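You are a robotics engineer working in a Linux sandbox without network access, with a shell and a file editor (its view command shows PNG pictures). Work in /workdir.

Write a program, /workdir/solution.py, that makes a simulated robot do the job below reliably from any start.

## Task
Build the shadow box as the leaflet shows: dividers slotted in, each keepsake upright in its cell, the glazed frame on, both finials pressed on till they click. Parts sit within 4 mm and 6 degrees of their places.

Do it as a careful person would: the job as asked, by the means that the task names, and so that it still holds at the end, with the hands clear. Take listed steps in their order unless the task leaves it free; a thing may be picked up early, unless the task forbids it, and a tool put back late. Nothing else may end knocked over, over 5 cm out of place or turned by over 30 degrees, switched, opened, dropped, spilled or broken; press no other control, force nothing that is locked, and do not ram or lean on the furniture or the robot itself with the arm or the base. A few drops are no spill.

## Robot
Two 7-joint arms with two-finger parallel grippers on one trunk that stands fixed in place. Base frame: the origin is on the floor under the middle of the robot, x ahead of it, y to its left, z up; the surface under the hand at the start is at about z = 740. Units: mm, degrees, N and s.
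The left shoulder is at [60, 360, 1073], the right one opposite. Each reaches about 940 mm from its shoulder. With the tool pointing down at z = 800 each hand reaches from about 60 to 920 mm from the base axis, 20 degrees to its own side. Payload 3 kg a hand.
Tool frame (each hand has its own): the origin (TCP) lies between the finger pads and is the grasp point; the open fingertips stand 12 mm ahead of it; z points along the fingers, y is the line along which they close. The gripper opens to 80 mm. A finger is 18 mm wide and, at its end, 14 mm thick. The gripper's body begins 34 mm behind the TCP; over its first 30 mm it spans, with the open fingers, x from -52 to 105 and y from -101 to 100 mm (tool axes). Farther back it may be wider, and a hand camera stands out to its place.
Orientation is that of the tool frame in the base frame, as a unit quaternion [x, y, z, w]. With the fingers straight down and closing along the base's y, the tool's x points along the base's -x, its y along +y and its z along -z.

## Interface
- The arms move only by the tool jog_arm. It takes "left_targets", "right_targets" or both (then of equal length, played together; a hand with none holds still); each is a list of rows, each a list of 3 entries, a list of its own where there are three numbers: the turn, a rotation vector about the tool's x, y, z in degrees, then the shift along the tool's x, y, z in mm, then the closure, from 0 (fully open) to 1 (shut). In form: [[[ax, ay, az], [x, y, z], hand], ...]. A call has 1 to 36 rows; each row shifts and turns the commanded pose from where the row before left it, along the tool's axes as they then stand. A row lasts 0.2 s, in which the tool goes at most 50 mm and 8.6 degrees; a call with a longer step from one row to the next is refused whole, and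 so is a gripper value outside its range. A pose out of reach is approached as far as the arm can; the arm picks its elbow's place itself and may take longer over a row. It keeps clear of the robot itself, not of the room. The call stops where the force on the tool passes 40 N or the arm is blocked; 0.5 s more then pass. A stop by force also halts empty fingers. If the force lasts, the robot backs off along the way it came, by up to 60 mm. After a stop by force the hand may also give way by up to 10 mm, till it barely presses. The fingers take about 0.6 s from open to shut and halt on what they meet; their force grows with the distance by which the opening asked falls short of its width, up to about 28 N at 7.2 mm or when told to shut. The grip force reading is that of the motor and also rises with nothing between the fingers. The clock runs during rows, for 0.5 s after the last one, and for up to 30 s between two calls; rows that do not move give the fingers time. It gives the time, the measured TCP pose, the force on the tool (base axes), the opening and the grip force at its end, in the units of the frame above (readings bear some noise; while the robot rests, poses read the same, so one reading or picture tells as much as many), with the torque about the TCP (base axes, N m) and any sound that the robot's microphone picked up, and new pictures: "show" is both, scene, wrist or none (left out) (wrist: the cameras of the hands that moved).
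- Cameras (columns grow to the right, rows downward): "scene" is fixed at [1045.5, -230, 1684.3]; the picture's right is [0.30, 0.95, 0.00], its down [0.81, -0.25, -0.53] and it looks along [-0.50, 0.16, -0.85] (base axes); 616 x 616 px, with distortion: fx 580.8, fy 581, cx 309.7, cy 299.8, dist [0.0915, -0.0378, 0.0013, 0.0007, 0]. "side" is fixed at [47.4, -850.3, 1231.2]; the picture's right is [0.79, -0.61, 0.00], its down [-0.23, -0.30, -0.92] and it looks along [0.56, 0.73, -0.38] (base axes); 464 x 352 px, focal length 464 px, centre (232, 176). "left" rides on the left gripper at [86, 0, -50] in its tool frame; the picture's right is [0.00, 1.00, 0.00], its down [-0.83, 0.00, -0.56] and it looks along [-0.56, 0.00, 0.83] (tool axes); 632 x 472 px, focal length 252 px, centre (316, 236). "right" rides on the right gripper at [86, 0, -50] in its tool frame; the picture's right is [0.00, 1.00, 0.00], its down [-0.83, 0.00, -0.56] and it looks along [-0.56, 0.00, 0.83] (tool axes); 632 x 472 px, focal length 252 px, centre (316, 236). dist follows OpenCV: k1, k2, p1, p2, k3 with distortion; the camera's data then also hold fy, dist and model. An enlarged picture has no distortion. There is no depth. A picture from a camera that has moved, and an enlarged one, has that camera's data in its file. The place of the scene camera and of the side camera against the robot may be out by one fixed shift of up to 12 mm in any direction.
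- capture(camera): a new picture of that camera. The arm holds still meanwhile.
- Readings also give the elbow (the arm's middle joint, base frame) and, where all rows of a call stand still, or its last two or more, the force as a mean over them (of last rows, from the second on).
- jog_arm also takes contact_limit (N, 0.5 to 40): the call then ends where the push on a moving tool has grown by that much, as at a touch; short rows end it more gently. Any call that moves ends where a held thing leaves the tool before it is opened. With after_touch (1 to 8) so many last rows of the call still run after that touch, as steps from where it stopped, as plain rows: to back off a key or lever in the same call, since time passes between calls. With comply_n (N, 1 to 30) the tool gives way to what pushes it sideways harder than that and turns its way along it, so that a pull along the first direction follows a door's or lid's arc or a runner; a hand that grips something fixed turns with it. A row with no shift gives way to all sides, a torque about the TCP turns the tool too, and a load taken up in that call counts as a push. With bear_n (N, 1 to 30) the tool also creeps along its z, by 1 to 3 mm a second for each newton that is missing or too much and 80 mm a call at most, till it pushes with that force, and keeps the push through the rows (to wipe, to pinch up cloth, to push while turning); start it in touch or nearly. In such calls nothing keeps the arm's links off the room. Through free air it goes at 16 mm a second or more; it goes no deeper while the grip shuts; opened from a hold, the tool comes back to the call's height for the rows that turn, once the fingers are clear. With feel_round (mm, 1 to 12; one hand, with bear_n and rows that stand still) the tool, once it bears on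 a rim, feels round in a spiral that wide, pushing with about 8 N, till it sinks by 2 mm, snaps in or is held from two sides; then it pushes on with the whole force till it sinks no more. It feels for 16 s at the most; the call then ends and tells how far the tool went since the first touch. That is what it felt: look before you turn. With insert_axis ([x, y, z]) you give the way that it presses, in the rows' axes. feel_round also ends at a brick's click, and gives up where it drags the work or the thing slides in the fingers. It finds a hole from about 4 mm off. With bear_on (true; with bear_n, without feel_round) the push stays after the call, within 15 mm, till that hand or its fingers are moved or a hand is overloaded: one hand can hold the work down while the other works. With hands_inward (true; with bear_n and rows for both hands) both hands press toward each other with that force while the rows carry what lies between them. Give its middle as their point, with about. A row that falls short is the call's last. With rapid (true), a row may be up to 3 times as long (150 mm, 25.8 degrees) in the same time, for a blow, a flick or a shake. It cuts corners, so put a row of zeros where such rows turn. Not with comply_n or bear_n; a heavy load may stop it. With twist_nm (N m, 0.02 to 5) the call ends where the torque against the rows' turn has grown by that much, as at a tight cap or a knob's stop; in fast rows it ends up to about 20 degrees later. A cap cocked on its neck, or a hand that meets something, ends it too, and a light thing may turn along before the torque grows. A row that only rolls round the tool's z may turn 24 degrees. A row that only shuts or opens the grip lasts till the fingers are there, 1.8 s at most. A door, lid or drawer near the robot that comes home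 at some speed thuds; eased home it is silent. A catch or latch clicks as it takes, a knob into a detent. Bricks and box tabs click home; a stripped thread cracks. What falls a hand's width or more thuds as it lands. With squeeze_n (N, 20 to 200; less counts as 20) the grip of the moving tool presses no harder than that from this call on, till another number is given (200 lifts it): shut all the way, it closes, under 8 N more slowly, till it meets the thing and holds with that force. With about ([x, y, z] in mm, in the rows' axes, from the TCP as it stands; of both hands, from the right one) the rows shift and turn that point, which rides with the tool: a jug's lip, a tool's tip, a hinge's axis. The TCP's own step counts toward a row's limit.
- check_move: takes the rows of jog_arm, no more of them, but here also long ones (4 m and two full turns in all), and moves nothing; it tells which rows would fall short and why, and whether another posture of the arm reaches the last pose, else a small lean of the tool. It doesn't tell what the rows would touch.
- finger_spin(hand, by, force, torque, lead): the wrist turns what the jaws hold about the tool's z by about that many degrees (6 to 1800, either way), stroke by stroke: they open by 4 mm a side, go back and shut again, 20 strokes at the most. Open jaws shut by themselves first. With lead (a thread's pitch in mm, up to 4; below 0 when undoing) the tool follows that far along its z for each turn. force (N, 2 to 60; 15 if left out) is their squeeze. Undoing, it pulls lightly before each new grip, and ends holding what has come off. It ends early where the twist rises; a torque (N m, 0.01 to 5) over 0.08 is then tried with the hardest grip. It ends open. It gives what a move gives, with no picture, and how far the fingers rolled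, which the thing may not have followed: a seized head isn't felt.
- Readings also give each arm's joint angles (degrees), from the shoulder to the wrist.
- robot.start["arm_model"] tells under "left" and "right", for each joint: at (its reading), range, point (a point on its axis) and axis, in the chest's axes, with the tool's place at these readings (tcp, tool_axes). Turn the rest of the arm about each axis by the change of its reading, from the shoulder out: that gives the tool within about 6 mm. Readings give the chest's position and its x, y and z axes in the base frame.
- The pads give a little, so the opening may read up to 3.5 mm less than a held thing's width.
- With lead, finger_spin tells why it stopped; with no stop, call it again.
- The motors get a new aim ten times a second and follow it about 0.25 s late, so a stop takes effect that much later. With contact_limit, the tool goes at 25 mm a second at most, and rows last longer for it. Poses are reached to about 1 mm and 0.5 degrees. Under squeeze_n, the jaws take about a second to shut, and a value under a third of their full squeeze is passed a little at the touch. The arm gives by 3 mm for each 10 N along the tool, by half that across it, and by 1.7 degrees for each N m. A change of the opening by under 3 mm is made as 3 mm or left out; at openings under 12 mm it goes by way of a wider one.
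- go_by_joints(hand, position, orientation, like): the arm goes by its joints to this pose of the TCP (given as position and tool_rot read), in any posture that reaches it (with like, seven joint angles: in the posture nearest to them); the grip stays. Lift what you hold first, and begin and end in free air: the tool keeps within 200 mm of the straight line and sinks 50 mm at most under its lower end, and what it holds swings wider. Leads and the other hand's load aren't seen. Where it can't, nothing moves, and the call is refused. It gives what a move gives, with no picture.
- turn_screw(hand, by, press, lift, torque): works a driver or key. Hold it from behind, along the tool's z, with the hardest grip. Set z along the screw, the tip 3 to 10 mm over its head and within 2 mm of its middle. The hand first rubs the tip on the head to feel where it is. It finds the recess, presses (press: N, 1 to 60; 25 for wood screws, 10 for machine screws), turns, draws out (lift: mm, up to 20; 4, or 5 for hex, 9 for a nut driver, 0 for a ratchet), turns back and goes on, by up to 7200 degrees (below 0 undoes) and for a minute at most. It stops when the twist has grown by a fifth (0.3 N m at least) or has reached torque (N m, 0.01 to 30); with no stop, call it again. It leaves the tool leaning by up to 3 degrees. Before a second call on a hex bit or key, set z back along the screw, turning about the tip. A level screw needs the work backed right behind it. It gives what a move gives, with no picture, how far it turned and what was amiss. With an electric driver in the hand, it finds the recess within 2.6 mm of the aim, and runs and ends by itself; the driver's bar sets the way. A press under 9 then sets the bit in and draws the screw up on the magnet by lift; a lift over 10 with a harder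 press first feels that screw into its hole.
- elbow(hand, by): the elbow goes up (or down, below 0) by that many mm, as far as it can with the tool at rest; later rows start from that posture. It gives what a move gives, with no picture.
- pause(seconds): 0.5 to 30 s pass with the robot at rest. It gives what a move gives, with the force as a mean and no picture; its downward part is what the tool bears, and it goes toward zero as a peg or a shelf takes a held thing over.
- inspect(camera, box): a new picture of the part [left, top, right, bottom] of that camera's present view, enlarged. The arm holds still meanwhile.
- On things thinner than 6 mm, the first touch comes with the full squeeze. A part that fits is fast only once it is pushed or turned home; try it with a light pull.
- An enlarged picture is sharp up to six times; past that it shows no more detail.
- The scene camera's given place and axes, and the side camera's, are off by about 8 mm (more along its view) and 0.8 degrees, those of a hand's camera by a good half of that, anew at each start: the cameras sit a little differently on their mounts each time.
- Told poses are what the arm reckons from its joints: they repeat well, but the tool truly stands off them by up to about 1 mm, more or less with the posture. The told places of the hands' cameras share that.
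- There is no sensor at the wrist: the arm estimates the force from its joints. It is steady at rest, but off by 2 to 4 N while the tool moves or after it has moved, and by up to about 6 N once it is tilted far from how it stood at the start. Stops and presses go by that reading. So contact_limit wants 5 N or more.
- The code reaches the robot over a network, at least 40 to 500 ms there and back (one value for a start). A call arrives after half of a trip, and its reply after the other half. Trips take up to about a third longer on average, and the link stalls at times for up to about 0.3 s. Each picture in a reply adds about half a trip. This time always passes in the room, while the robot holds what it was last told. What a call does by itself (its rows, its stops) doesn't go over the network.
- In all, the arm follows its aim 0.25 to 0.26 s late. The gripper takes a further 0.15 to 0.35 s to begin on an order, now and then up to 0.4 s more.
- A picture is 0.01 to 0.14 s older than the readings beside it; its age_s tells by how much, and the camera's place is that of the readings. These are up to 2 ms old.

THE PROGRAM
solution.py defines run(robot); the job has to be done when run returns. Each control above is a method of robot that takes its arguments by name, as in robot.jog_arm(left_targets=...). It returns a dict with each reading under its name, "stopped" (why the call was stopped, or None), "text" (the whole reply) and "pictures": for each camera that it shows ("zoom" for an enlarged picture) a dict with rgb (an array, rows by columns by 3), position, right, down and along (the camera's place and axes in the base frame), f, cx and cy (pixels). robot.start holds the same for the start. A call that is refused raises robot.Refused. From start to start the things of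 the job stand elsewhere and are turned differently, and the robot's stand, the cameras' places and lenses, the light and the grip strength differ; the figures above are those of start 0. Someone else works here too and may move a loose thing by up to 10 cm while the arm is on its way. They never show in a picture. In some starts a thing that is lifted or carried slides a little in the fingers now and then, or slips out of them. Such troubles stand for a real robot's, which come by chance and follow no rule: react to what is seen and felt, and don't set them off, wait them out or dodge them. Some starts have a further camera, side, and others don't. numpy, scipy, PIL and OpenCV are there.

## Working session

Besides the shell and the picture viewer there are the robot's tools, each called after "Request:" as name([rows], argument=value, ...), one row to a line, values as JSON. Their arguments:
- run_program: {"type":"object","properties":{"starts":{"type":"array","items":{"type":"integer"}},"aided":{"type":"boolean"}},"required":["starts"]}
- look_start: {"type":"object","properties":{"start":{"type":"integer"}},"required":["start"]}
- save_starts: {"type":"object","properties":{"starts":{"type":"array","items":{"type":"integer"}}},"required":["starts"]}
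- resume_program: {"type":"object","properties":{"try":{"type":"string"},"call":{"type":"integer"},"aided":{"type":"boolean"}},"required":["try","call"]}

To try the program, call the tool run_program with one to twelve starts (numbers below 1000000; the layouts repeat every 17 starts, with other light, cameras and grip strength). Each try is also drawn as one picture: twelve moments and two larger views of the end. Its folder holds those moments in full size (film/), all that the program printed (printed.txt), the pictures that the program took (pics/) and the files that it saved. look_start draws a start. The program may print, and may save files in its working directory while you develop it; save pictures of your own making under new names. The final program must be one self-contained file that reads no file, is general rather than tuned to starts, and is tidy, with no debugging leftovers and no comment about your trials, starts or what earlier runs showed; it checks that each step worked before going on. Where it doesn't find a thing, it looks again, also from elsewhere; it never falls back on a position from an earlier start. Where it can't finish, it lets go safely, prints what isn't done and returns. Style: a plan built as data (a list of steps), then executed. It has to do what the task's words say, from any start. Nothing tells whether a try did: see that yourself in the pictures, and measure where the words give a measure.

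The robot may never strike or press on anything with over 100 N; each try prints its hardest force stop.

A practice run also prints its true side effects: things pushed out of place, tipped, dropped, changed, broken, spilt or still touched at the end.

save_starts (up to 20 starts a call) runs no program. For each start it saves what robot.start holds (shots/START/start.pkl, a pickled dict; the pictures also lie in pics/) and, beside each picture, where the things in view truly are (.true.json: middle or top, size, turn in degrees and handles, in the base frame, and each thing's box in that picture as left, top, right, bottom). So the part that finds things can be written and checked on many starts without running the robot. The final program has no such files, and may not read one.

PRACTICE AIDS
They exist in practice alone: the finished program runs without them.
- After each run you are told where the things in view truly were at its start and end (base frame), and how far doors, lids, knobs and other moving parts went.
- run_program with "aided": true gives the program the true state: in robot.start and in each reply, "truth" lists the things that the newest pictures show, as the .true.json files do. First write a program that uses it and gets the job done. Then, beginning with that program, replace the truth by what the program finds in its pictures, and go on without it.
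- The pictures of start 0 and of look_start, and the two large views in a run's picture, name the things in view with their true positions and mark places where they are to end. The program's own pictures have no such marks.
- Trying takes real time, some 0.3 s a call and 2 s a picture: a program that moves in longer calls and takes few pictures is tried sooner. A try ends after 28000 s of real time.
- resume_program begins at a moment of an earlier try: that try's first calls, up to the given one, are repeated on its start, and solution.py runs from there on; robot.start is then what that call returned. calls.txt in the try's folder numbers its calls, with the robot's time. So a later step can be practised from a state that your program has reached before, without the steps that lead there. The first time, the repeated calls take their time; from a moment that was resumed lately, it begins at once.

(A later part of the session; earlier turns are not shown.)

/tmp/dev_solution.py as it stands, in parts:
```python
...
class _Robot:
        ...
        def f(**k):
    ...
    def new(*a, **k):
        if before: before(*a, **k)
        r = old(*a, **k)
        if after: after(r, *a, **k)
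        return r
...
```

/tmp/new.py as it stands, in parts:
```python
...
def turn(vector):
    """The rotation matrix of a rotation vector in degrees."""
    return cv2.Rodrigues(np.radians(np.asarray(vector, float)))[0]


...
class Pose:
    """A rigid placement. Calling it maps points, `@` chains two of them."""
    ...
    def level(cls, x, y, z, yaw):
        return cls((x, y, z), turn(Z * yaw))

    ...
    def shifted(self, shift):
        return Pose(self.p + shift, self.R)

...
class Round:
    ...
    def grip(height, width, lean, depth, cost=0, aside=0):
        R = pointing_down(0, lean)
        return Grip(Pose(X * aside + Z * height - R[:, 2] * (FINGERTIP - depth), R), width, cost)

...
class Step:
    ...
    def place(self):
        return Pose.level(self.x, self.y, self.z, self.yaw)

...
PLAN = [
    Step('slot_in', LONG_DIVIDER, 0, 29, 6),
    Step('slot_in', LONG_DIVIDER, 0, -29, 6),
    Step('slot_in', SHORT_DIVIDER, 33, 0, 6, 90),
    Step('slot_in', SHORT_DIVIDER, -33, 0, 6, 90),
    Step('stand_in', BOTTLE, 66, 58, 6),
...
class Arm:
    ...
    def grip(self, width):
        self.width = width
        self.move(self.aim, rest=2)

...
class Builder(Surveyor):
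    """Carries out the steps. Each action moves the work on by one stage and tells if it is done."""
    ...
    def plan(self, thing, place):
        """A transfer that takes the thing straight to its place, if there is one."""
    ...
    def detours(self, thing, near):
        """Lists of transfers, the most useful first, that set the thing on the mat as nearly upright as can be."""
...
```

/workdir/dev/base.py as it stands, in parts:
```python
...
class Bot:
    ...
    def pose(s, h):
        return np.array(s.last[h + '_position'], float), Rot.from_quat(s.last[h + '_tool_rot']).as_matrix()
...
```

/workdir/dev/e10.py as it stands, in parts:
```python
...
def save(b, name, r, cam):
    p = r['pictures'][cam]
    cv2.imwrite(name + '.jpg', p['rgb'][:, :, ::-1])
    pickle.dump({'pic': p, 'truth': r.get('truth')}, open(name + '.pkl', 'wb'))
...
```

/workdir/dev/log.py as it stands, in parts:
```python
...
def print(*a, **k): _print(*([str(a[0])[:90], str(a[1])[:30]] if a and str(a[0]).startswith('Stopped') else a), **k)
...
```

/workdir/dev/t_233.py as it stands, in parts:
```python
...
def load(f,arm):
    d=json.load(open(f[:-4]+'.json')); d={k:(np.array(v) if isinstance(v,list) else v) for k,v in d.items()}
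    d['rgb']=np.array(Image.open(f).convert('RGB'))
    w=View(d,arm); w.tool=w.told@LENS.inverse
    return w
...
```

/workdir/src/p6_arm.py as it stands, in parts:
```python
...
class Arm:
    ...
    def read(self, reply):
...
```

```bash
cd /workdir; cmp solution.py final_075.py && echo same; cat dev/mk.py; echo ------; cat dev/log.py; echo ------; cat dev/hook_slip.py; echo ------; cat dev/lv.py; echo ------; cat dev/pics.py; echo -----; cat dev/t_hub.py; echo -----; cat /tmp/m075.py; echo ----; cat dev/lg.sh
```

```text
same
"""mk.py [final] | [run:first:last[:call] ...]: assemble solution.py"""
import sys, glob, pickle, re
import numpy as np
s = ''.join(open(n).read() for n in sorted(glob.glob('/workdir/src/p*.py')))
if sys.argv[1:] != ['final']:
    d = open('/workdir/dev/log.py').read(); R = []
    for spec in sys.argv[1:]:
        run, first, last, *call = spec.split(':'); first, last = int(first), int(last)
        states = pickle.load(open(f'/workdir/runs/{run}/log.pkl', 'rb'))['states']; n, st = states[first]; n = int(call[0]) if call else n
        line = [l for l in open(f'/workdir/runs/{run}/calls.txt') if re.match(rf'\s*{n}\b', l)][0]; print(run, 'resume at call', n, '|', line.strip()[:70])
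        R.append((np.array([float(re.findall(r'\d+\.\d+', line)[0])]), first, last, n, st, states.get(13, (0, st))[1]['things'][15][0]))
    if R: d = d.replace('#RESUME#', f'RESUME = {pickle.dumps(R)!r}')
    s += d
open('/workdir/solution.py', 'w').write(s); compile(s, 'solution.py', 'exec')
------


# ================================================================ DEV ONLY
import pickle, time, traceback, functools
np.set_printoptions(suppress=True, precision=1, linewidth=200)
_J = []; _F = None; _T = {}; _N = [0, 0.0]; _V = []; _SUM = []
def _log(*a): print(f'[{_N[0]}]', *a, file=_F, flush=True)
def _P(p): return 'None' if p is None else f'{p.p} yaw {p.yaw:.1f} tilt {p.tilt:.1f}'
class _Robot:
    def __init__(s, r): s._r = r; s.start = r.start; s.Refused = r.Refused; s._note(r.start)
    def _note(s, r):
        if r.get('truth'):
            _T['now'] = r['truth']
    def __getattr__(s, n):
        def f(**k):
            try: r = getattr(s._r, n)(**k)
            except s.Refused as e: _log('      REFUSED', n, str(e)[:300]); _SUM.append('REFUSED'); _N[0] += 1; raise
            _N[0] += 1; s._note(r)
            extra = [l.replace('the force on the tool changed by as much as was asked; the commanded pose now lies on the ', 'TOUCH ')[:300] for l in r['text'].split('\n') if not l.startswith(('left_', 'right_', 'chest', 'time_s', 'stops so')) and 'joints allow' not in l and l.strip()]
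            if n == 'go_by_joints': _log('      UNWIND', _J[-1][2 + (k['hand'] == 'right')][3], r[k['hand'] + '_joint angles'], r[k['hand'] + '_position'], extra); _SUM.append('U')
            if n in ('jog_arm', 'elbow', 'go_by_joints'): _J.append((_N[0], n, *[(r[h + '_position'], r[h + '_tool_rot'], r[h + '_elbow'], r[h + '_joint angles']) for h in ('left', 'right')]))
            if n == 'elbow': _log('      elbow', k, _J[-2][2 + (k['hand'] == 'right')][2], r[k['hand'] + '_elbow'], extra)
            if any('leant' in e for e in extra) and 'LEANT' not in _SUM: _SUM.append('LEANT')
            if n == 'jog_arm':
                h = 'left' if 'left_targets' in k else 'right'; o = {a: b for a, b in k.items() if 'targets' not in a}
                if extra or o: _log('      jog', h, o, r[h + '_position'], 'F', r[h + '_ft_force'], 'w', r[h + '_gripper_width'], extra)
            elif n == 'check_move' and any('short' in x for x in r): _log('      check', r['text'][:160].replace('\n', ' '))
            return r
        return f
_KEY = {'ink bottle': 'bottle', 'watch face': 'watch', 'cotton reel': 'reel', 'china knob': 'knob', 'glazed frame': 'frame', 'long divider': 'teal', 'short divider': 'yellow'}
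def _truth(kind, pose):
    ts = [t for t in _T.get('now', []) if _KEY.get(kind.name, kind.name) in t['name']]
    if not ts or pose is None: return ''
    m = pose(kind.middle if kind is not CASE else (0, 9.5, 26.5)); t = min(ts, key=lambda t: np.linalg.norm(m - t['centre']))
    return f"ERR {m - t['centre']} true tilt {t['tilt']} yaw {t['yaw']}"
def _wrap(owner, name, after=None, before=None):
    old = owner[name] if isinstance(owner, dict) else getattr(owner, name)
    def new(*a, **k):
        if before: before(*a, **k)
        r = old(*a, **k)
        if after: after(r, *a, **k)
        return r
    if isinstance(owner, dict): owner[name] = new
    else: setattr(owner, name, new)
def _vinit(r, v, picture, arm):
    p = dict(picture); p['png'] = cv2.imencode('.png', p.pop('rgb'))[1]; v.n = _N[0]
    v.rec = dict(pic=p, n=_N[0], hand=arm.name, tool=(v.tool.p, v.tool.R), opening=v.opening, load=v.load, truth=_T.get('now')); _V.append(v.rec)
_wrap(View, '__init__', _vinit)
_wrap(Setback, '__init__', lambda r, s, *a: (_log('  SETBACK', *a), _SUM.append(f'{_N[0]}:' + str(a[0]).replace('the ', '')[:40])))
_wrap(globals(), 'calibrate', lambda r, arm, *a: _log('  calibrate', arm.name, _P(r[0]), f'q {r[1]:.2f}', r[2].p, r[3].round(2).tolist()))
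_FITS = []
def _fe(r, kind, pose, views, reach, *a, **k):
    _log('    edges', kind.name, [v.n for v in views], 'shift', r[0].p - pose.p, f'{r[0].yaw - pose.yaw:.2f} tilt {r[0].tilt:.1f} q {r[1]:.2f}', _truth(kind, r[0]))
    _FITS.append(dict(kind=kind.name, start=(pose.p, pose.R), end=(r[0].p, r[0].R), views=[v.n for v in views], reach=reach))
_wrap(globals(), 'fit_edges', _fe)
def _fr(r, patches, pose, reach, *a):
    kind = patches[0].kind
    _log('    round', kind.name, [p.view.n for p in patches], 'shift', r(kind.middle) - pose(kind.middle), f'tilt {r.tilt:.0f} like', np.array([p.likeness(r) for p in patches]), _truth(kind, r))
    _FITS.append(dict(kind=kind.name, start=(pose.p, pose.R), end=(r.p, r.R), views=[p.view.n for p in patches], reach=reach, known=[(t.kind.name, t.pose.p, t.pose.R) for t in _T['b'].scene.known()]))
_wrap(globals(), 'fit_round', _fr)
def _fd(r, patches, pose):
    kind = patches[0].kind
    _log('    divider', kind.name, [p.view.n for p in patches], 'shift', r(kind.middle) - pose(kind.middle), _P(r), 'like', np.array([p.likeness(r) for p in patches]), _truth(kind, r))
_wrap(globals(), 'fit_fallen', _fd)
_wrap(Builder, 'take_over', lambda r, s, t, tr: _log('  handed', [(a.name, a.elbow, a.joints) for a in s.arms]), lambda s, t, tr: _SUM.append(f'{_N[0]}:relay'))
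_wrap(Surveyor, '__init__', lambda r, s, *a: _T.__setitem__('b', s))
_wrap(Surveyor, 'assign', lambda r, s, t, *a: _log('  assign', t.kind.name, r, _P(t.pose)))
_wrap(Builder, 'slide', before=lambda s, t, g: (_log('  SLIDE', t.kind.name, g - t.pose.p), _SUM.append(f'{_N[0]}:slide')))
_wrap(Builder, 'set_aside', before=lambda s, t, *a: (_log('  ASIDE', t.kind.name), _SUM.append(f'{_N[0]}:aside {t.kind.name}')))
_wrap(Surveyor, 'examine', lambda r, s, t, *a, **k: _log('  examined', t.kind.name, _P(t.pose), _truth(t.kind, t.pose)))
_wrap(Builder, 'misplacement', lambda r, s, t, p: _log('  misplacement', np.array(r)))
def _state(s):
    return dict(arms={a.name: (a.mount.p, a.mount.R, a.white_balance, a.zeros) for a in s.arms}, mat=s.scene.mat and (s.scene.mat.p, s.scene.mat.R),
                things=[[q and (q.p, q.R) for q in (t.pose, t.place)] for t in (s.scene.case, s.scene.rack, *s.scene.parts)])
_STATES = {}
def _step(s, step):
    i = PLAN.index(step) if step in PLAN else 13; _log('STEP', i, step)
    if i in _STATES: _SUM.append(f'{_N[0]}:redo {step.kind.name[:6]}')
    _STATES.setdefault(i, (_N[0], _state(s)))
_wrap(Surveyor, 'shift_of', lambda r, s, t, v: _log('    shift_of', t.kind.name, r[:2] if r[2] < 9 else 'UNSEEN'))
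_wrap(Surveyor, 'settle', lambda r, s, k, ps, p: _log('    settle', len(ps), _P(r), 'up ratio', round(evidence(ps, r) / (1e-9 + evidence(ps, p)), 3)))
_wrap(Builder, 'carry_out', before=_step)
_wrap(Builder, 'pick_up', lambda r, s, t, tr: _log('  picked', f'w {tr.arm.opening}', 'short', tr.arm.load.pose.inverse.p - tr.grip.pose.p),
      lambda s, t, tr: _log('  transfer', tr.arm.name, f'cost {tr.cost:.1f} open {tr.opening} drop {tr.drop}', 'grip', tr.grip.pose.p, 'pick', tr.pick.p, tr.arm.attitude(tr.pick), 'put', tr.put.p, tr.arm.attitude(tr.put)))
_wrap(Builder, 'align', lambda r, s, arm, g: _log('    align', arm.measured.p - g.p, (arm.attitude(arm.measured) - arm.attitude(g)).round(2).tolist(), 'aim', arm.aim.p - g.p))
def _final(rb):
    b = _T['b']; T = rb.capture(camera='scene')['truth']; c = [t for t in T if 'case' in t['name']]
    if not c or not b.scene.case.pose: return _SUM.insert(0, 'NO CASE SEEN')
    c = c[0]; C = Pose.level(*c['centre'][:2], 748, wrapped(c['yaw'], b.scene.case.pose.yaw, 180)) @ Pose((0, -9.5, 0)); out = []
    for st in PLAN:
        g = (C @ st.place)(st.kind.middle); ts = [t for t in T if _KEY.get(st.kind.name, st.kind.name) in t['name']]
        if not ts: out.append(st.kind.name[:6] + '?'); continue
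        t = min(ts, key=lambda t: np.linalg.norm(g - t['centre'])); e = t['centre'] - g
        _log('FINAL', st.kind.name, e, t['tilt'])
        if 2.5 < np.linalg.norm(e) < 60 or (t['tilt'] > 3 and np.linalg.norm(e) < 60): out.append(f"{st.kind.name[:6]}{e}t{t['tilt']}")
    _SUM.insert(0, 'FINAL ' + ' '.join(out))
_run = run
_print = print
def print(*a, **k): _print(*([str(a[0])[:90], str(a[1])[:30]] if a and str(a[0]).startswith('Stopped') else a), **k)
RESUME = None
#RESUME#
def run(robot):
    global _F, PLAN
    _F = open('log.txt', 'w'); t0 = time.time(); _T['now'] = None; _T.pop('now')
    if RESUME:
        _, first, LAST, n, st, HOME = min(pickle.loads(RESUME), key=lambda r: np.abs(r[0] - np.r_[robot.start['time_s'], robot.start['left_position'], robot.start['right_position']][:len(r[0])]).sum()); _N[0] = n
        def bearings(s):
            for a in s.arms: a.mount = Pose(*st['arms'][a.name][:2]); a.white_balance = st['arms'][a.name][2]; a.zeros = (*st['arms'][a.name], np.zeros(7))[3]
            s.scene.mat = Pose(*st['mat'])
            for t, (p, q) in zip((s.scene.case, s.scene.rack, *s.scene.parts), st['things']): t.pose, t.place = p and Pose(*p), q and Pose(*q)
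            s.todo = PLAN[first:LAST + 1]; s.scene.frame.home = Pose(*HOME) if HOME else None
            if 'HOOK' in globals(): HOOK(s)
        Surveyor.get_bearings = bearings
    try:
        rb = _Robot(robot)
        if RESUME: rb.start = dict(robot.pause(seconds=0.5), pictures={h: robot.capture(camera=h)['pictures'][h] for h in ('left', 'right')})
        _run(rb)
        if 'now' in _T: _final(rb)
    except Exception: _log(traceback.format_exc()); print(traceback.format_exc()[-600:])
    finally:
        pickle.dump(dict(views=_V, joints=_J, fits=_FITS, states=_STATES, end=_state(_T['b'])), open('log.pkl', 'wb'))
        print(f'{time.time() - t0:.0f}s cpu {time.process_time():.0f}s n {_N[0]}', '; '.join(_SUM)[:330])
------
ATTEMPTS = 8
_carry = Builder.carry; _co = Builder.carry_out; _ex = Surveyor.examine; _S = {}
def _forced(s, arm, goal):
    if 'rng' not in _S:
        rng = _S['rng'] = np.random.default_rng(int(s.arms[0].first_view.raw.sum()) % 10**6)
        _S['steps'] = {int(rng.integers(4)), *map(int, rng.choice(range(4, 13), NKEEP, replace=False)), int(rng.integers(14, 16))}
        if rng.random() < 0.25: _S['steps'].add(13)
    rng = _S['rng']; i = PLAN.index(s.todo[0]) if s.todo[0] in PLAN else -1
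    if i not in _S['steps']: return _carry(s, arm, goal)
    _S['steps'].discard(i); kind = arm.load.thing.kind
    start, end = s.aloft(arm, arm.aim), s.aloft(arm, goal @ arm.load.pose.inverse)
    for _ in range(20):
        p = start.p + rng.uniform(0.0, 0.85) * (end.p - start.p)
        if i < 4 or i > 12 or (np.abs(s.scene.case.pose.inverse(p)[:2]) > CASE.half + 25).any(): break
    if isinstance(kind, Divider): R = turn(arm.load.thing.pose.R[:, 0] * rng.uniform(-25, 25))
    elif kind is FRAME: R = np.eye(3)
    else: R = turn(unit(np.cross(p - arm.shoulder, Z)) * rng.uniform(*((0, 40) if kind is FINIAL else TILTS)))
    mid = s.aloft(arm, Pose(p, R @ start.R))
    s.go(arm, start, mid, rest=1); arm.grip(arm.opening + 20); arm.move(arm.aim.shifted(Z * 30), rest=3); arm.grip(0)
    raise Setback(f'SLIP {i}')
def _carry_out(s, step):
    _S['lost'] = 0
    try: _co(s, step)
    except (Setback, KeyError) as e:
        _log('FAILED', step, e); _FAILED.append(PLAN.index(step) if step in PLAN else -1); s.let_go()
def _examine(s, t, *a):
    try: return _ex(s, t, *a)
    except Setback as e:
        if 'not found' in str(e):
            _S['lost'] += 1
            if _S['lost'] > 1: raise KeyError('lost')
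        raise
_FAILED = []; Builder.carry = _forced; Builder.carry_out = _carry_out; Surveyor.examine = _examine
_am = Builder.amend; Builder.amend = lambda s: None if _FAILED else _am(s)
_fin = _final
def _final(rb): _fin(rb); _SUM.insert(0, f'FAILED {_FAILED}')
NKEEP, TILTS = 3, (30, 70)
------
"""load logged views"""
import sys, glob, pickle, os
ARGS=sys.argv[1:]
sys.argv=[sys.argv[0],'x','/tmp/new.py']
sys.path.insert(0,'/workdir/dev')
from t_233 import *
from multiprocessing import Pool
np.set_printoptions(suppress=True,precision=2,linewidth=220)
st=pickle.load(open('/workdir/shots/233/start.pkl','rb'))
A.joint_axes=Arm.joint_axes
class Run:
    def __init__(s,name,recal=True):
        s.D=D=pickle.load(open(f'/workdir/runs/{name}/log.pkl','rb')); s.recs={r['n']:r for r in D['views'] if r['n']>0}
        s.arms={h:A(h) for h in ('left','right')}
        for h,a in s.arms.items():
            e=D['end']['arms'][h]; a.model=st['arm_model'][h]; a.mount=Pose(*e[:2]); a.white_balance=e[2]; a.zeros=e[3] if len(e)>3 else np.zeros(7)
            if len(e)==3 and recal:
                own=[s.view(r['n']) for r in [r for r in s.recs.values() if r['hand']==h and r['pic']['f']>260][:5]]
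                _,q,a.mount,a.zeros=calibrate(a,Pose(*D['states'][0][1]['things'][0][0]),own)
    def view(s,n):
        rec=s.recs[n]; arm=s.arms[rec['hand']]
        p=dict(rec['pic']); p['rgb']=cv2.imdecode(p['png'],1)
        arm.measured=Pose(*rec['tool']); arm.opening=rec['opening']
        arm.joints=[j for j in s.D['joints'] if j[0]<=rec['n']][-1][2+(arm.name=='right')][3]
        v=View(p,arm); v.load=rec['load']; v.n=n; v.truth=rec['truth']
        return v
def overlay(views,kind,pose,name,span=1.2):
    ims=[]
    for w in views:
        im=cv2.resize(w.raw,None,fx=1.5,fy=1.5).clip(0,255).astype(np.uint8).copy()
        f=EdgePoints(w,kind,pose,span); e=f.errors(pose)
        for a,b,_ in box_edges(kind,pose.inverse(w.camera.p)):
            pa,pb=(w.project(pose(np.array([a,b])))+0.5)*1.5-0.5
            cv2.line(im,tuple((pa*16).astype(int)),tuple((pb*16).astype(int)),(0,200,255),1,cv2.LINE_AA,4)
        for p,er in zip(f.pixels,e):
            cv2.circle(im,tuple((((p+0.5)*1.5-0.5)*16).astype(int)),24,(0,255,0) if abs(er)<0.6 else (255,0,0),-1,cv2.LINE_AA,4)
        ims.append(im)
    Image.fromarray(np.hstack(ims)).save(name)
------
"""views from a run's pics folder, with the calibration and state of a logged run of the same start"""
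import sys; sys.path.insert(0,'/workdir/dev')
from lv import *
class Pics:
    def __init__(s,run,like,step):
        s.run=run; s.r=Run(like); s.state=s.r.D['states'][step][1]
        s.files={int(f.split('/')[-1].split('_')[0]):f for f in glob.glob(f'runs/{run}/pics/*.png') if 'scene' not in f and 'side' not in f}
        s.sv=Surveyor.__new__(Surveyor); sc=s.sv.scene=Scene(); sc.mat=Pose(*s.state['mat'])
        for t,(p,q) in zip((sc.case,sc.rack,*sc.parts),s.state['things']): t.pose,t.place=p and Pose(*p),q and Pose(*q)
    def view(s,n,hand='left'):
        f=s.files[n]; hand='right' if 'right' in f else 'left' if 'left' in f else hand; arm=s.r.arms[hand]
        d=json.load(open(f[:-4]+'.json')); d={k:(np.array(v) if isinstance(v,list) else v) for k,v in d.items()}; d['rgb']=np.array(Image.open(f).convert('RGB'))
        J=s.r.D['joints']; k=2+(hand=='right'); arm.joints=min(J,key=lambda j:np.linalg.norm(np.array(j[k][0])-d['position']))[k][3]
        arm.opening=80; w=View(d,arm); w.tool=w.told@LENS.inverse; w.n=n
        return w
-----
import sys; sys.path.insert(0,'/workdir/dev')
from pics import *
def hub(view,pose):
    hub,dial=(view.sample(view.raw.mean(2),view.project(pose(np.vstack([CIRCLE*r for r in radii])+Z*11))) for radii in ((0,1,2,3),(6,8)))
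    return hub.min()/np.percentile(dial,20)
def one(name):
    cv2.setNumThreads(1)
    try: r=Run(name,recal=False)
    except Exception as e: return []
    out=[]
    for f in r.D['fits']:
        if f['kind']=='watch face' and all(n in r.recs for n in f['views']):
            try: vs=[r.view(n) for n in f['views']]
            except Exception: continue
            p=Pose(*f['end']); t=[t for v in vs for t in (v.truth or []) if 'watch' in t['name']]
            err=min((np.linalg.norm(p(WATCH.middle)-x['centre']) for x in t),default=-1)
            out.append((name,f['views'][0],round(p.tilt),round(err,1),np.array([hub(v,p) for v in vs])))
    return out
if __name__=='__main__':
    names=[d.split('/')[1] for d in sorted(glob.glob('runs/0[4-7]*/log.pkl'))]
    with Pool(2) as p: res=sum(p.map(one,names,1),[])
    good=[x for x in res if x[3]<4]
    print(len(res),len(good),'best view',np.percentile([np.nanmin(x[4]) for x in good],[50,90,99,100]),'median view',np.percentile([np.nanmedian(x[4]) for x in good],[50,90,99,100]))
    for x in sorted(res,key=lambda x:-np.nanmin(x[4]))[:14]: print(x)
    P=Pics('075_start244','076_start244',5); sv=P.sv; sc=sv.scene; th=sc.parts[5]; th.astray=True
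    zs=[n for n in sorted(P.files) if 'zoom' in P.files[n] and n>473]
    vs=[P.view(n) for n in zs]; vs=[v for v in vs if v.f>450]
    def aim(v):
        ray=v.told.R@np.r_[(v.size/2-v.centre)/v.f,1]; return v.told.p+ray*(759.5-v.told.p[2])/ray[2]
    i=0
    while i<len(vs)-2:
        g=vs[i:i+3]
        if g[2].n-g[0].n<7 and max(np.linalg.norm(aim(v)-aim(g[1])) for v in g)<22:
            i+=3; m=aim(g[1])
            if (np.abs(sc.case.pose.inverse(m)[:2])>100).any(): continue
            th.pose=Pose(m-WATCH.middle); ps=sv.patches(th,g,12); p=fit_round(ps,th.pose,12,lambda near:[])
            print(g[0].n,p(WATCH.middle).round(),round(p.tilt),np.array([q.likeness(p) for q in ps]),'hub',np.array([hub(v,p) for v in g]))
        else: i+=1
-----
import numpy as np
# case x,y,yaw; 4 dividers; reel watch bottle toad rose thimble cog knob nest; frame; finial
D={
243:[(502,-51,-91),(463,-50),(492,-84),(522,-51),(492,-17),(551,16),(550,-50),(548,-117),(494,16),(492,-50),(491,-116),(435,16),(434,-50),(433,-115),(492,-50),(493,53)],
245:[(599,2,-91),(561,3),(589,-31),(619,2),(590,36),(648,67),(646,0),(646,-65),(590,69),(590,2),(588,-64),(533,69),(531,2),(530,-63),(590,3),(591,105)],
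246:[(649,-48,-91),(611,-47),(639,-81),(669,-48),(641,-16),(698,16),(698,-48),(697,-113),(640,18),(641,-47),(639,-113),(584,16),(582,-46),(580,-112),(641,-49),(638,-151)],
247:[(646,0,-88),(607,-1),(637,-34),(665,1),(636,33),(692,68),(694,2),(696,-65),(634,66),(637,-2),(639,-66),(576,62),(577,-2),(581,-69),(635,1),(640,-103)],
248:[(548,3,-89),(510,3),(539,-30),(567,4),(538,36),(594,70),(597,2),(598,-62),(537,66),(540,2),(540,-63),(480,68),(481,2),(482,-64),(538,4),(537,106)],
249:[(550,-49,-89),(569,-49),(541,-83),(512,-50),(540,-16),(599,18),(599,-48),(598,-115),(539,17),(541,-48),(540,-115),(482,15),(482,-49),(483,-115),(540,-49),(542,-153)],
250:[(499,-2,-91),(460,-1),(489,-35),(519,-2),(490,31),(547,64),(547,-2),(547,-69),(489,64),(489,-1),(487,-68),(431,65),(430,-1),(431,-68),(488,-1),(488,-105)],
251:[(699,0,-90),(662,0),(690,-34),(719,0),(690,33),(749,65),(748,-1),(747,-67),(690,65),(690,0),(689,-67),(633,65),(632,-1),(632,-66),(690,-1),(691,103)],
252:[(500,1,-90),(520,1),(490,-33),(462,1),(491,34),(549,68),(548,1),(550,-65),(490,67),(491,-1),(492,-65),(432,67),(432,1),(433,-65),(491,1),(491,-102)],
253:[(745,-50,-92),(707,-49),(735,-83),(765,-51),(737,-16),(796,14),(794,-53),(792,-118),(739,16),(735,-49),(732,-116),(680,19),(679,-48),(675,-113),(735,-50),(732,-153)],
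254:[(750,52,-91),(712,53),(741,19),(770,51),(741,85),(801,116),(800,54),(799,-13),(742,117),(741,53),(739,-14),(685,119),(682,53),(681,-13),(741,52),(739,-51)]}
names='div div div div reel watch bottle toadstool rose thimble cog knob nest frame finial'.split()
P={'div':[(0,29),(0,-29),(33,0),(-33,0)],'reel':[(-66,58)],'watch':[(0,58)],'bottle':[(66,58)],'toadstool':[(-66,0)],'rose':[(0,0)],'thimble':[(66,0)],'cog':[(-66,-58)],'knob':[(0,-58)],'nest':[(66,-58)],'frame':[(0,0)],'finial':[(103,0),(-103,0)]}
for s,d in D.items():
    x,y,a=d[0]; a=np.radians(a); R=np.array([[np.cos(a),-np.sin(a)],[np.sin(a),np.cos(a)]]); o=np.array([x,y])-R@(0,9.5)
    e=[min(np.linalg.norm(R.T@(np.array(p)-o)-q) for q in P[n]) for n,p in zip(names,d[1:])]
    print(s,'worst %.1f mm'%max(e),names[int(np.argmax(e))])
----
#!/bin/bash
# lg.sh run from to [width]
awk -F'[][]' -v a=$2 -v b=$3 '$2>=a && $2<=b' /workdir/runs/$1/log.txt | sed "s/{'contact_limit': 7}/CL/; s/true tilt/tt/; s/stopped in row [0-9]* ([a-z]* hand)//; s/TOUCH.*\"/TOUCH/" | tr -s ' ' | cut -c1-${4:-190}
```

Request:
run_program(starts=[255,256])

```text
start 255: the program ran to its end; ended at 1549 s after 859 calls; force stops 0; side effects: none; picture: runs/077_start255/film.png
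truly, at the start (base frame, mm): shadow box case middle [650.0, -50.0, 774.0], turned -90.0 degrees; long teal divider middle [644.0, 220.0, 766.0], turned -90.0 degrees; short yellow divider middle [712.0, 220.0, 766.0], turned -90.0 degrees; long teal divider middle [678.0, 220.0, 766.0], turned -90.0 degrees; short yellow divider middle [746.0, 220.0, 766.0], turned -90.0 degrees; red cotton reel middle [448.0, 124.0, 760.0], turned -81.0 degrees; white watch face middle [521.0, 180.0, 753.0], turned -175.0 degrees; tiny green ink bottle middle [471.0, 337.0, 760.0], turned -143.0 degrees; orange toadstool middle [552.0, 320.0, 761.0], turned 178.0 degrees; pink cast rose middle [492.0, -105.0, 757.0], turned 73.0 degrees; blue thimble middle [466.0, 247.0, 759.0], turned 77.0 degrees; gold cog middle [421.0, -127.0, 751.0], turned 123.0 degrees; purple china knob middle [441.0, -229.0, 759.0], turned 149.0 degrees; small brown nest middle [426.0, 45.0, 757.0], turned -133.0 degrees; glazed gold frame middle [601.0, -415.0, 754.0], turned 90.0 degrees; black finial middle [565.0, -189.0, 756.0], turned 158.0 degrees
truly, at the end (base frame, mm): shadow box case middle [650.0, -50.0, 774.0], turned -89.0 degrees; long teal divider middle [669.0, -50.0, 767.0], turned -89.0 degrees; short yellow divider middle [641.0, -84.0, 767.0], turned 1.0 degrees; long teal divider middle [612.0, -51.0, 767.0], turned -89.0 degrees; short yellow divider middle [640.0, -17.0, 767.0], turned 1.0 degrees; red cotton reel middle [697.0, 16.0, 766.0], turned -80.0 degrees; white watch face middle [698.0, -50.0, 759.0], turned -174.0 degrees; tiny green ink bottle middle [699.0, -115.0, 766.0], turned -142.0 degrees; orange toadstool middle [639.0, 16.0, 767.0], turned 142.0 degrees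; pink cast rose middle [639.0, -50.0, 763.0], turned 38.0 degrees; blue thimble middle [641.0, -116.0, 765.0], turned 43.0 degrees; gold cog middle [582.0, 14.0, 760.0], turned 125.0 degrees; purple china knob middle [581.0, -51.0, 765.0], turned 114.0 degrees; small brown nest middle [583.0, -117.0, 766.0], turned -135.0 degrees; glazed gold frame middle [640.0, -51.0, 788.0], turned 91.0 degrees; black finial middle [642.0, -153.0, 803.0], turned 82.0 degrees

start 256: the program ran to its end; ended at 1563 s after 830 calls; force stops 0; side effects: none; picture: runs/077_start256/film.png
truly, at the start (base frame, mm): shadow box case middle [599.0, 0.0, 774.0], turned -90.0 degrees; long teal divider middle [594.0, 270.0, 766.0], turned -90.0 degrees; short yellow divider middle [662.0, 270.0, 766.0], turned -90.0 degrees; long teal divider middle [628.0, 270.0, 766.0], turned -90.0 degrees; short yellow divider middle [696.0, 270.0, 766.0], turned -90.0 degrees; red cotton reel middle [440.0, -70.0, 760.0], turned -90.0 degrees; white watch face middle [478.0, 160.0, 753.0], turned -177.0 degrees; tiny green ink bottle middle [465.0, 394.0, 760.0], turned -85.0 degrees; orange toadstool middle [467.0, 349.0, 761.0], turned -180.0 degrees; pink cast rose middle [450.0, -300.0, 757.0], turned -153.0 degrees; blue thimble middle [389.0, 28.0, 759.0], turned -169.0 degrees; gold cog middle [378.0, -136.0, 752.0], turned -122.0 degrees; purple china knob middle [404.0, -210.0, 759.0], turned -6.0 degrees; small brown nest middle [402.0, 116.0, 760.0], turned 145.0 degrees; glazed gold frame middle [610.0, -275.0, 754.0], turned -90.0 degrees; black finial middle [453.0, 17.0, 756.0], turned -131.0 degrees
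truly, at the end (base frame, mm): shadow box case middle [598.0, 1.0, 774.0], turned -91.0 degrees; long teal divider middle [560.0, 2.0, 767.0], turned -91.0 degrees; short yellow divider middle [589.0, -32.0, 767.0], turned -1.0 degrees; long teal divider middle [619.0, 1.0, 767.0], turned -91.0 degrees; short yellow divider middle [590.0, 35.0, 767.0], turned -1.0 degrees; red cotton reel middle [648.0, 67.0, 766.0], turned -91.0 degrees; white watch face middle [647.0, 1.0, 759.0], turned -178.0 degrees; tiny green ink bottle middle [646.0, -66.0, 766.0], turned -50.0 degrees; orange toadstool middle [590.0, 67.0, 767.0], turned -146.0 degrees; pink cast rose middle [589.0, 3.0, 763.0], turned -118.0 degrees; blue thimble middle [586.0, -64.0, 765.0], turned -134.0 degrees; gold cog middle [533.0, 68.0, 760.0], turned -123.0 degrees; purple china knob middle [531.0, 2.0, 765.0], turned 29.0 degrees; small brown nest middle [530.0, -63.0, 766.0], turned 143.0 degrees; glazed gold frame middle [589.0, 2.0, 788.0], turned -91.0 degrees; black finial middle [587.0, -102.0, 803.0], turned -130.0 degrees
```

View /workdir/runs/077_start255/film.png

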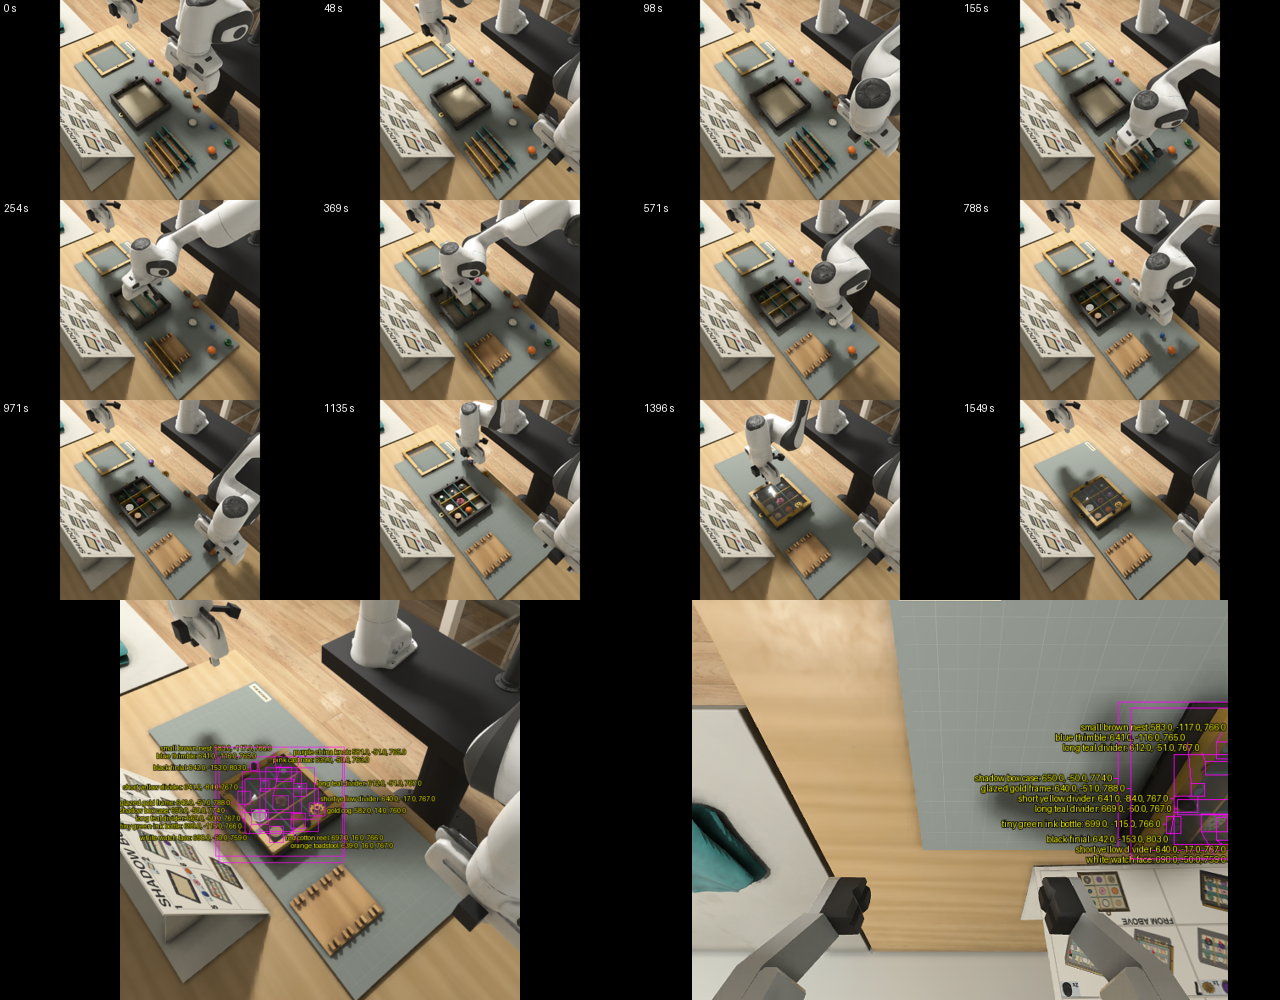

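View /workdir/runs/077_start256/film.png

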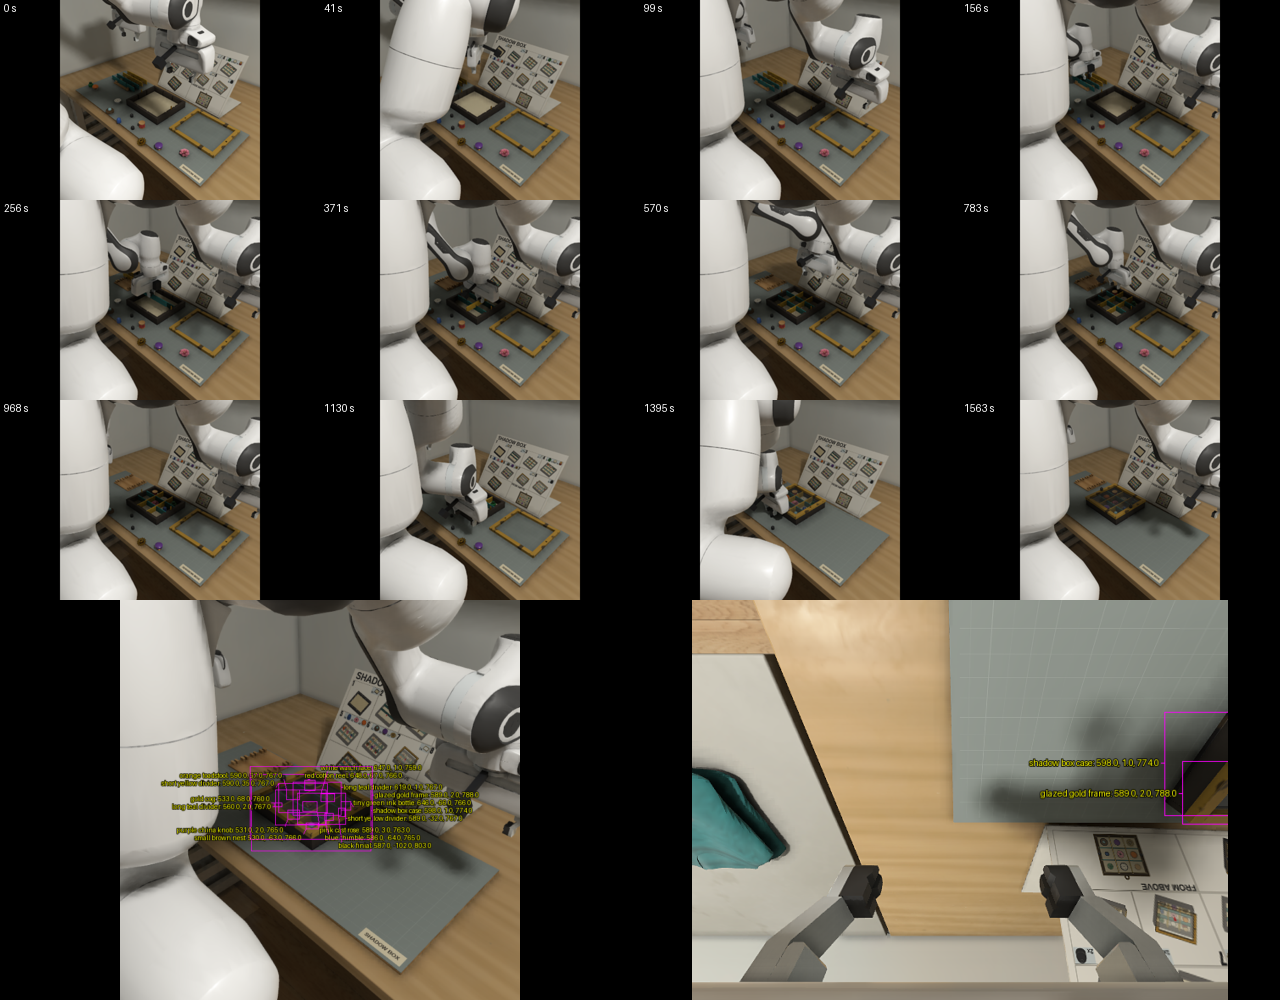

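```bash
cd /workdir; ls runs/077_start255 runs/077_start255/film; ls runs/*/log.pkl | tail -30; ls -la runs/*/log.pkl | wc -l; sed -n 400,432p runs/075_start244/calls.txt | cut -c1-170
```

```text
runs/077_start255:
calls.txt
film
film.png
pics
printed.txt
solution.py

runs/077_start255/film:
00_0s.png
01_48s.png
02_98s.png
03_155s.png
04_254s.png
05_369s.png
06_571s.png
07_788s.png
08_971s.png
09_1135s.png
10_1396s.png
11_1549s.png
runs/013_start43/log.pkl
runs/013_start44/log.pkl
runs/013_start45/log.pkl
runs/013_start46/log.pkl
runs/013_start47/log.pkl
runs/013_start49/log.pkl
runs/013_start50/log.pkl
runs/015_start1/log.pkl
runs/017_start1/log.pkl
runs/018_start1/log.pkl
runs/019_start104/log.pkl
runs/019_start107/log.pkl
runs/019_start108/log.pkl
runs/019_start109/log.pkl
runs/019_start110/log.pkl
runs/019_start111/log.pkl
runs/023_start132/log.pkl
runs/024_start129/log.pkl
runs/026_start150/log.pkl
runs/031_start150/log.pkl
runs/040_start164/log.pkl
runs/041_start154/log.pkl
runs/043_start185/log.pkl
runs/047_start185/log.pkl
runs/048_start183/log.pkl
runs/049_start193/log.pkl
runs/050_start199/log.pkl
runs/058_start199/log.pkl
runs/060_start193/log.pkl
runs/061_start193/log.pkl
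34
400 711.5 s inspect
401 716.6 s check_move
402 716.8 s check_move
403 719.8 s jog_arm
404 719.9 s inspect
405 722.4 s jog_arm
406 722.4 s inspect
407 725.4 s jog_arm
408 729.4 s jog_arm
409 732.8 s jog_arm
410 734.2 s jog_arm
411 735.7 s jog_arm
412 735.8 s inspect
413 737.5 s jog_arm
414 739.1 s jog_arm
415 740.4 s jog_arm
416 743.0 s jog_arm
417 746.1 s jog_arm
418 747.0 s jog_arm
419 747.8 s jog_arm
420 747.9 s check_move
421 751.2 s jog_arm
422 751.3 s inspect
423 753.7 s jog_arm
424 753.8 s inspect
425 754.7 s check_move
426 757.5 s jog_arm
427 757.6 s inspect
428 759.7 s jog_arm
429 759.8 s inspect
430 761.8 s jog_arm
431 761.9 s inspect
432 763.2 s check_move
```

```bash
cd /workdir; cat > dev/measure.py <<'E'
"""measure.py < lines 'start: case x,y,yaw; 4 dividers; reel watch bottle toad rose thimble cog knob nest; frame; finial'"""
import sys, numpy as np
names='div div div div reel watch bottle toadstool rose thimble cog knob nest frame finial'.split()
P={'div':[(0,29),(0,-29),(33,0),(-33,0)],'reel':[(-66,58)],'watch':[(0,58)],'bottle':[(66,58)],'toadstool':[(-66,0)],'rose':[(0,0)],'thimble':[(66,0)],'cog':[(-66,-58)],'knob':[(0,-58)],'nest':[(66,-58)],'frame':[(0,0)],'finial':[(103,0),(-103,0)]}
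for line in sys.stdin:
    s,rest=line.split(':'); d=[tuple(map(float,t.split(','))) for t in rest.split()]; assert len(d)==16,(s,len(d))
    x,y,a=d[0]; a=np.radians(a); R=np.array([[np.cos(a),-np.sin(a)],[np.sin(a),np.cos(a)]]); o=np.array([x,y])-R@(0,9.5)
    e=[min(np.linalg.norm(R.T@(np.array(p)-o)-q) for q in P[n]) for n,p in zip(names,d[1:])]
    print(s,'worst %.1f mm'%max(e),names[int(np.argmax(e))],np.round(e,1))
E
python dev/measure.py <<'E'
255: 650,-50,-89 669,-50 641,-84 612,-51 640,-17 697,16 698,-50 699,-115 639,16 639,-50 641,-116 582,14 581,-51 583,-117 640,-51 642,-153
256: 598,1,-91 560,2 589,-32 619,1 590,35 648,67 647,1 646,-66 590,67 589,3 586,-64 533,68 531,2 530,-63 589,2 587,-102
E
cat > dev/ends.py <<'E'
"""ends.py runprefix: last film frame (enlarged) and last close-up of each try"""
import sys, glob, numpy as np
from PIL import Image, ImageDraw
runs=sorted(glob.glob(f'/workdir/runs/{sys.argv[1]}*')); tiles=[]
for r in runs:
    zs=sorted(glob.glob(r+'/pics/*zoom*.png'),key=lambda f:int(f.split('/')[-1].split('_')[0]))
    import json
    wide=[z for z in zs if json.load(open(z[:-4]+'.json'))['f']<450]
    a=Image.open(sorted(glob.glob(r+'/film/*.png'))[-1]).convert('RGB').resize((316,236))
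    b=Image.open(wide[-1]).convert('RGB').resize((316,236))
    t=Image.new('RGB',(632,236)); t.paste(a,(0,0)); t.paste(b,(316,0)); ImageDraw.Draw(t).text((4,4),r.split('/')[-1]+' '+open(r+'/printed.txt').read()[:60],fill='yellow'); tiles.append(t)
out=Image.new('RGB',(1264,236*((len(tiles)+1)//2)))
for i,t in enumerate(tiles): out.paste(t,(632*(i%2),236*(i//2)))
out.save('/tmp/ends.png')
E
python dev/ends.py 077; cat runs/077_start25*/printed.txt; ls shots | head -40; cat dev/t_233.py | head -40; cat dev/t_perch.py | head -60
```

```text
255 worst 1.5 mm knob [0.6 0.8 0.6 0.2 0.9 1.  0.7 0.4 1.5 0.7 1.  1.5 0.7 1.  0.3]
256 worst 1.9 mm rose [0.6 1.1 1.5 1.2 0.9 1.  0.7 0.4 1.9 1.6 1.3 0.5 1.  1.  0.3]
0
1
10
11
12
13
14
15
16
2
233
3
4
5
6
7
8
9
import sys, json, glob, types
sys.path.insert(0,'/workdir')
import numpy as np
from PIL import Image
import importlib.util
spec=importlib.util.spec_from_file_location('S', sys.argv[2] if len(sys.argv)>2 else '/workdir/solution.py'); S=importlib.util.module_from_spec(spec); sys.modules['S']=S; spec.loader.exec_module(S)
from S import *
Rl=np.stack([(0,1,0),(-0.83,0,-0.56),(-0.56,0,0.83)],1).astype(float); u,_,v=np.linalg.svd(Rl)
LENS=Pose((86,0,-50),u@v)
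class A:
    def __init__(s,name): s.name=name; s.mount=Pose(); s.white_balance=np.ones(3,np.float32); s.opening=80; s.measured=Pose()
    def load_hulls(s): return []
def load(f,arm):
    d=json.load(open(f[:-4]+'.json')); d={k:(np.array(v) if isinstance(v,list) else v) for k,v in d.items()}
    d['rgb']=np.array(Image.open(f).convert('RGB'))
    w=View(d,arm); w.tool=w.told@LENS.inverse
    return w
def bearings(views,arms):
    score, mat = Map(views, (200, -650), (950, 650), 5).seek_box(MAT, TABLE_Z, range(84, 97, 3))[0]
    points = mat(corners(range(-400, 401, 8), range(-150, 151, 8), (MAT.height,)))
    for arm in arms:
        colours = np.vstack([view.sample(view.raw * view.clear_of()[..., None], view.project(points)) for view in views if view.arm is arm])
        arm.white_balance = 1 / np.nanmedian(colours / (colours.mean(1, keepdims=True) + 1e-3), 0)
    extent = mat(corners((-570, 570), (-180, 210), (0,)))
    return score,mat,Map(views, extent.min(0), extent.max(0), 2, [])
if __name__=='__main__':
    fs=[f for f in sorted(glob.glob(f'runs/{sys.argv[1]}/pics/*.png')) if not f.split('/')[-1].startswith('000')]
    for r in range(3):
        g=fs[9*r:9*r+9]
        L,R=A('left'),A('right')
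        views=[load(f,L if 'left' in f else R) for f in g[:4]]
        score,mat,chart=bearings(views,[L,R])
        print('mat',round(score,2),mat.p.round(),round(mat.yaw), L.white_balance,R.white_balance)
        c=chart.seek_box(CASE,MAT_Z)
        print([(round(float(s),2),p.p.round(),round(p.yaw)) for s,p in c])
        lay=chart.layers(CASE.paint,MAT_Z+CASE.height)
        Image.fromarray((np.nan_to_num(np.vstack(list(lay)),nan=0.3)*255).astype(np.uint8)).save(f'/tmp/lay{r}.png')
        own=[load(f,R) for f in g[4:]]
        for guess in [c[0][1]@Pose.level(0,0,0,y) for y in (0,90)]+[Pose.level(489.5,0,MAT_Z,-90)]:
            case,q,m=calibrate(R,guess,own)
import sys; sys.path.insert(0,'/workdir/dev')
from pics import *
P=Pics('075_start244','076_start244',5); sv=P.sv; sc=sv.scene; th=sc.parts[5]
print(sc.case.pose.p)
for ns in ([482,484],[505,508,511,514,519,522,525,529],[571,573]):
    vs=[P.view(n) for n in ns]
    for inside in (0,1):
        ch=sv.chart(vs,sc.masks(th,inside))
        g=sc.ground(ch.at(0)); on=(np.abs(sc.case.pose.inverse(ch.at(748))[...,:2])<CASE.half+10).all(-1)
        for nm,gr in (('floor',g),('top',np.where(on,782,g))):
            print(ns[0],inside,nm,' | '.join(f'{s:.2f} {p.p.round()}' for s,p in ch.seek_round(WATCH,gr)[:5]))
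    ch=sv.chart(vs,[])
    print(ns[0],'nomask top',' | '.join(f'{s:.2f} {p.p.round()}' for s,p in ch.seek_round(WATCH,np.where(on,782,g))[:5]))
ims=[P.view(n) for n in (482,484,522)]
Image.fromarray(np.vstack([np.hstack([v.rgb.astype(np.uint8) for v in ims]),np.hstack([np.dstack([WHITE.match(v.colours(130))*255]*3).astype(np.uint8) for v in ims])])).save('/tmp/a.png')
```

View /tmp/ends.png

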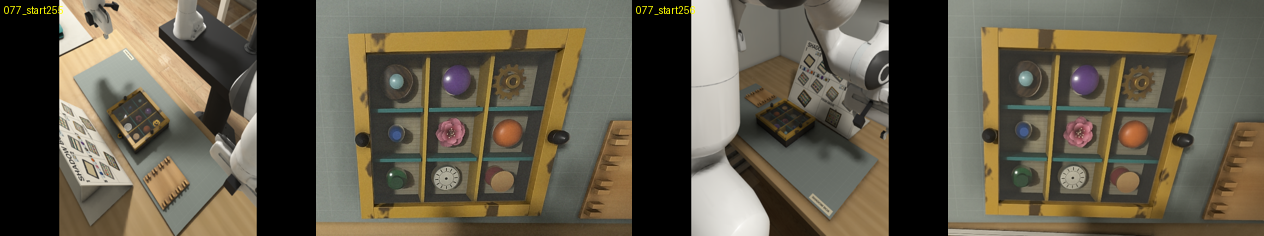

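```bash
cd /workdir; cp final_075.py /tmp/new.py; cat > dev/t_cell.py <<'E'
import sys; sys.path.insert(0,'/workdir/dev')
from lv import *
class R0:
    start=st
def setup(i):
    b=Builder(R0); sc=b.scene; sc.mat=Pose.level(600,0,740,90); sc.case.pose=Pose.level(590,0,748,-90)
    for k,(s,t) in enumerate(zip(PLAN,sc.parts)):
        if k<i: t.pose,t.place=sc.case.pose@s.place,s.place
    b.feasible=lambda t:True
    return b
def inside(kind,p,cell):
    q=p(kind.points)-cell; return (np.abs(q[:,0])<31).all() and (np.abs(q[:,1])<27).all()
def one(a):
    i,tilt,seed=a; rng=np.random.default_rng(seed); b=setup(i); sc=b.scene; th=sc.parts[i]; kind=th.kind; th.views=[b.arms[0].first_view]
    j=int(rng.integers(i+1,13)) if i<12 else 12; cell=PLAN[j].place.p
    for _ in range(200):
        p=Pose.level(0,0,0,rng.uniform(0,360))@Pose(R=turn(Y*tilt)); p=p.shifted(cell+np.r_[rng.uniform(-20,20,2),0]-Z*p(kind.points)[:,2].min()-p(kind.middle)*(1,1,0))
        if inside(kind,p,cell): break
    th.pose=sc.case.pose@p
    if b.plan(th,PLAN[i].place): return 'P'
    for n,l in enumerate(b.detours(th,np.array([440,0,748.]))):
        if l: return 'i' if l[0].grip.improvised else 'd'
    return '-'
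if __name__=='__main__':
    with Pool(2) as pool:
        for i in range(4,13):
            for tilt in sorted({round(t) for t in PLAN[i].kind.rests}):
                print(PLAN[i].kind.name,tilt,''.join(pool.map(one,[(i,tilt,s) for s in range(10)])),flush=True)
E
time timeout 560 python dev/t_cell.py
```

```text
ink bottle 0 iP--PPP-iP
ink bottle 89 ii---i--di
ink bottle 119 i-------di
ink bottle 180 dd--dd--di
watch face 0 ---P---P--
watch face 89 iiidi-iii-
watch face 180 ---d------
cotton reel 0 PP--PP--Pi
cotton reel 90 -i--i--idi
cotton reel 180 dd--di--dd
thimble 0 -P--PPP-iP
thimble 95 -i---d----
thimble 124 -i--id--d-
thimble 180 -d--ddd-dd
rose 0 ---i---i--
rose 68 -i-di-idi-
rose 104 -iidi-iii-
rose 150 ---i---i--
rose 180 ----------
toadstool 0 ----------
toadstool 78 ---di-----
toadstool 118 ---di-----
toadstool 153 ---i---i--
toadstool 180 ----------
nest 0 PP-iPPPPP-
nest 51 ---d---d--
nest 94 -i-di---i-
nest 142 ---d---i--
nest 180 ---d---d--
china knob 0 -------PP-
china knob 68 ----id--d-
china knob 90 ----i---d-
real	9m20.013s
user	0m0.652s
sys	0m0.092s
```

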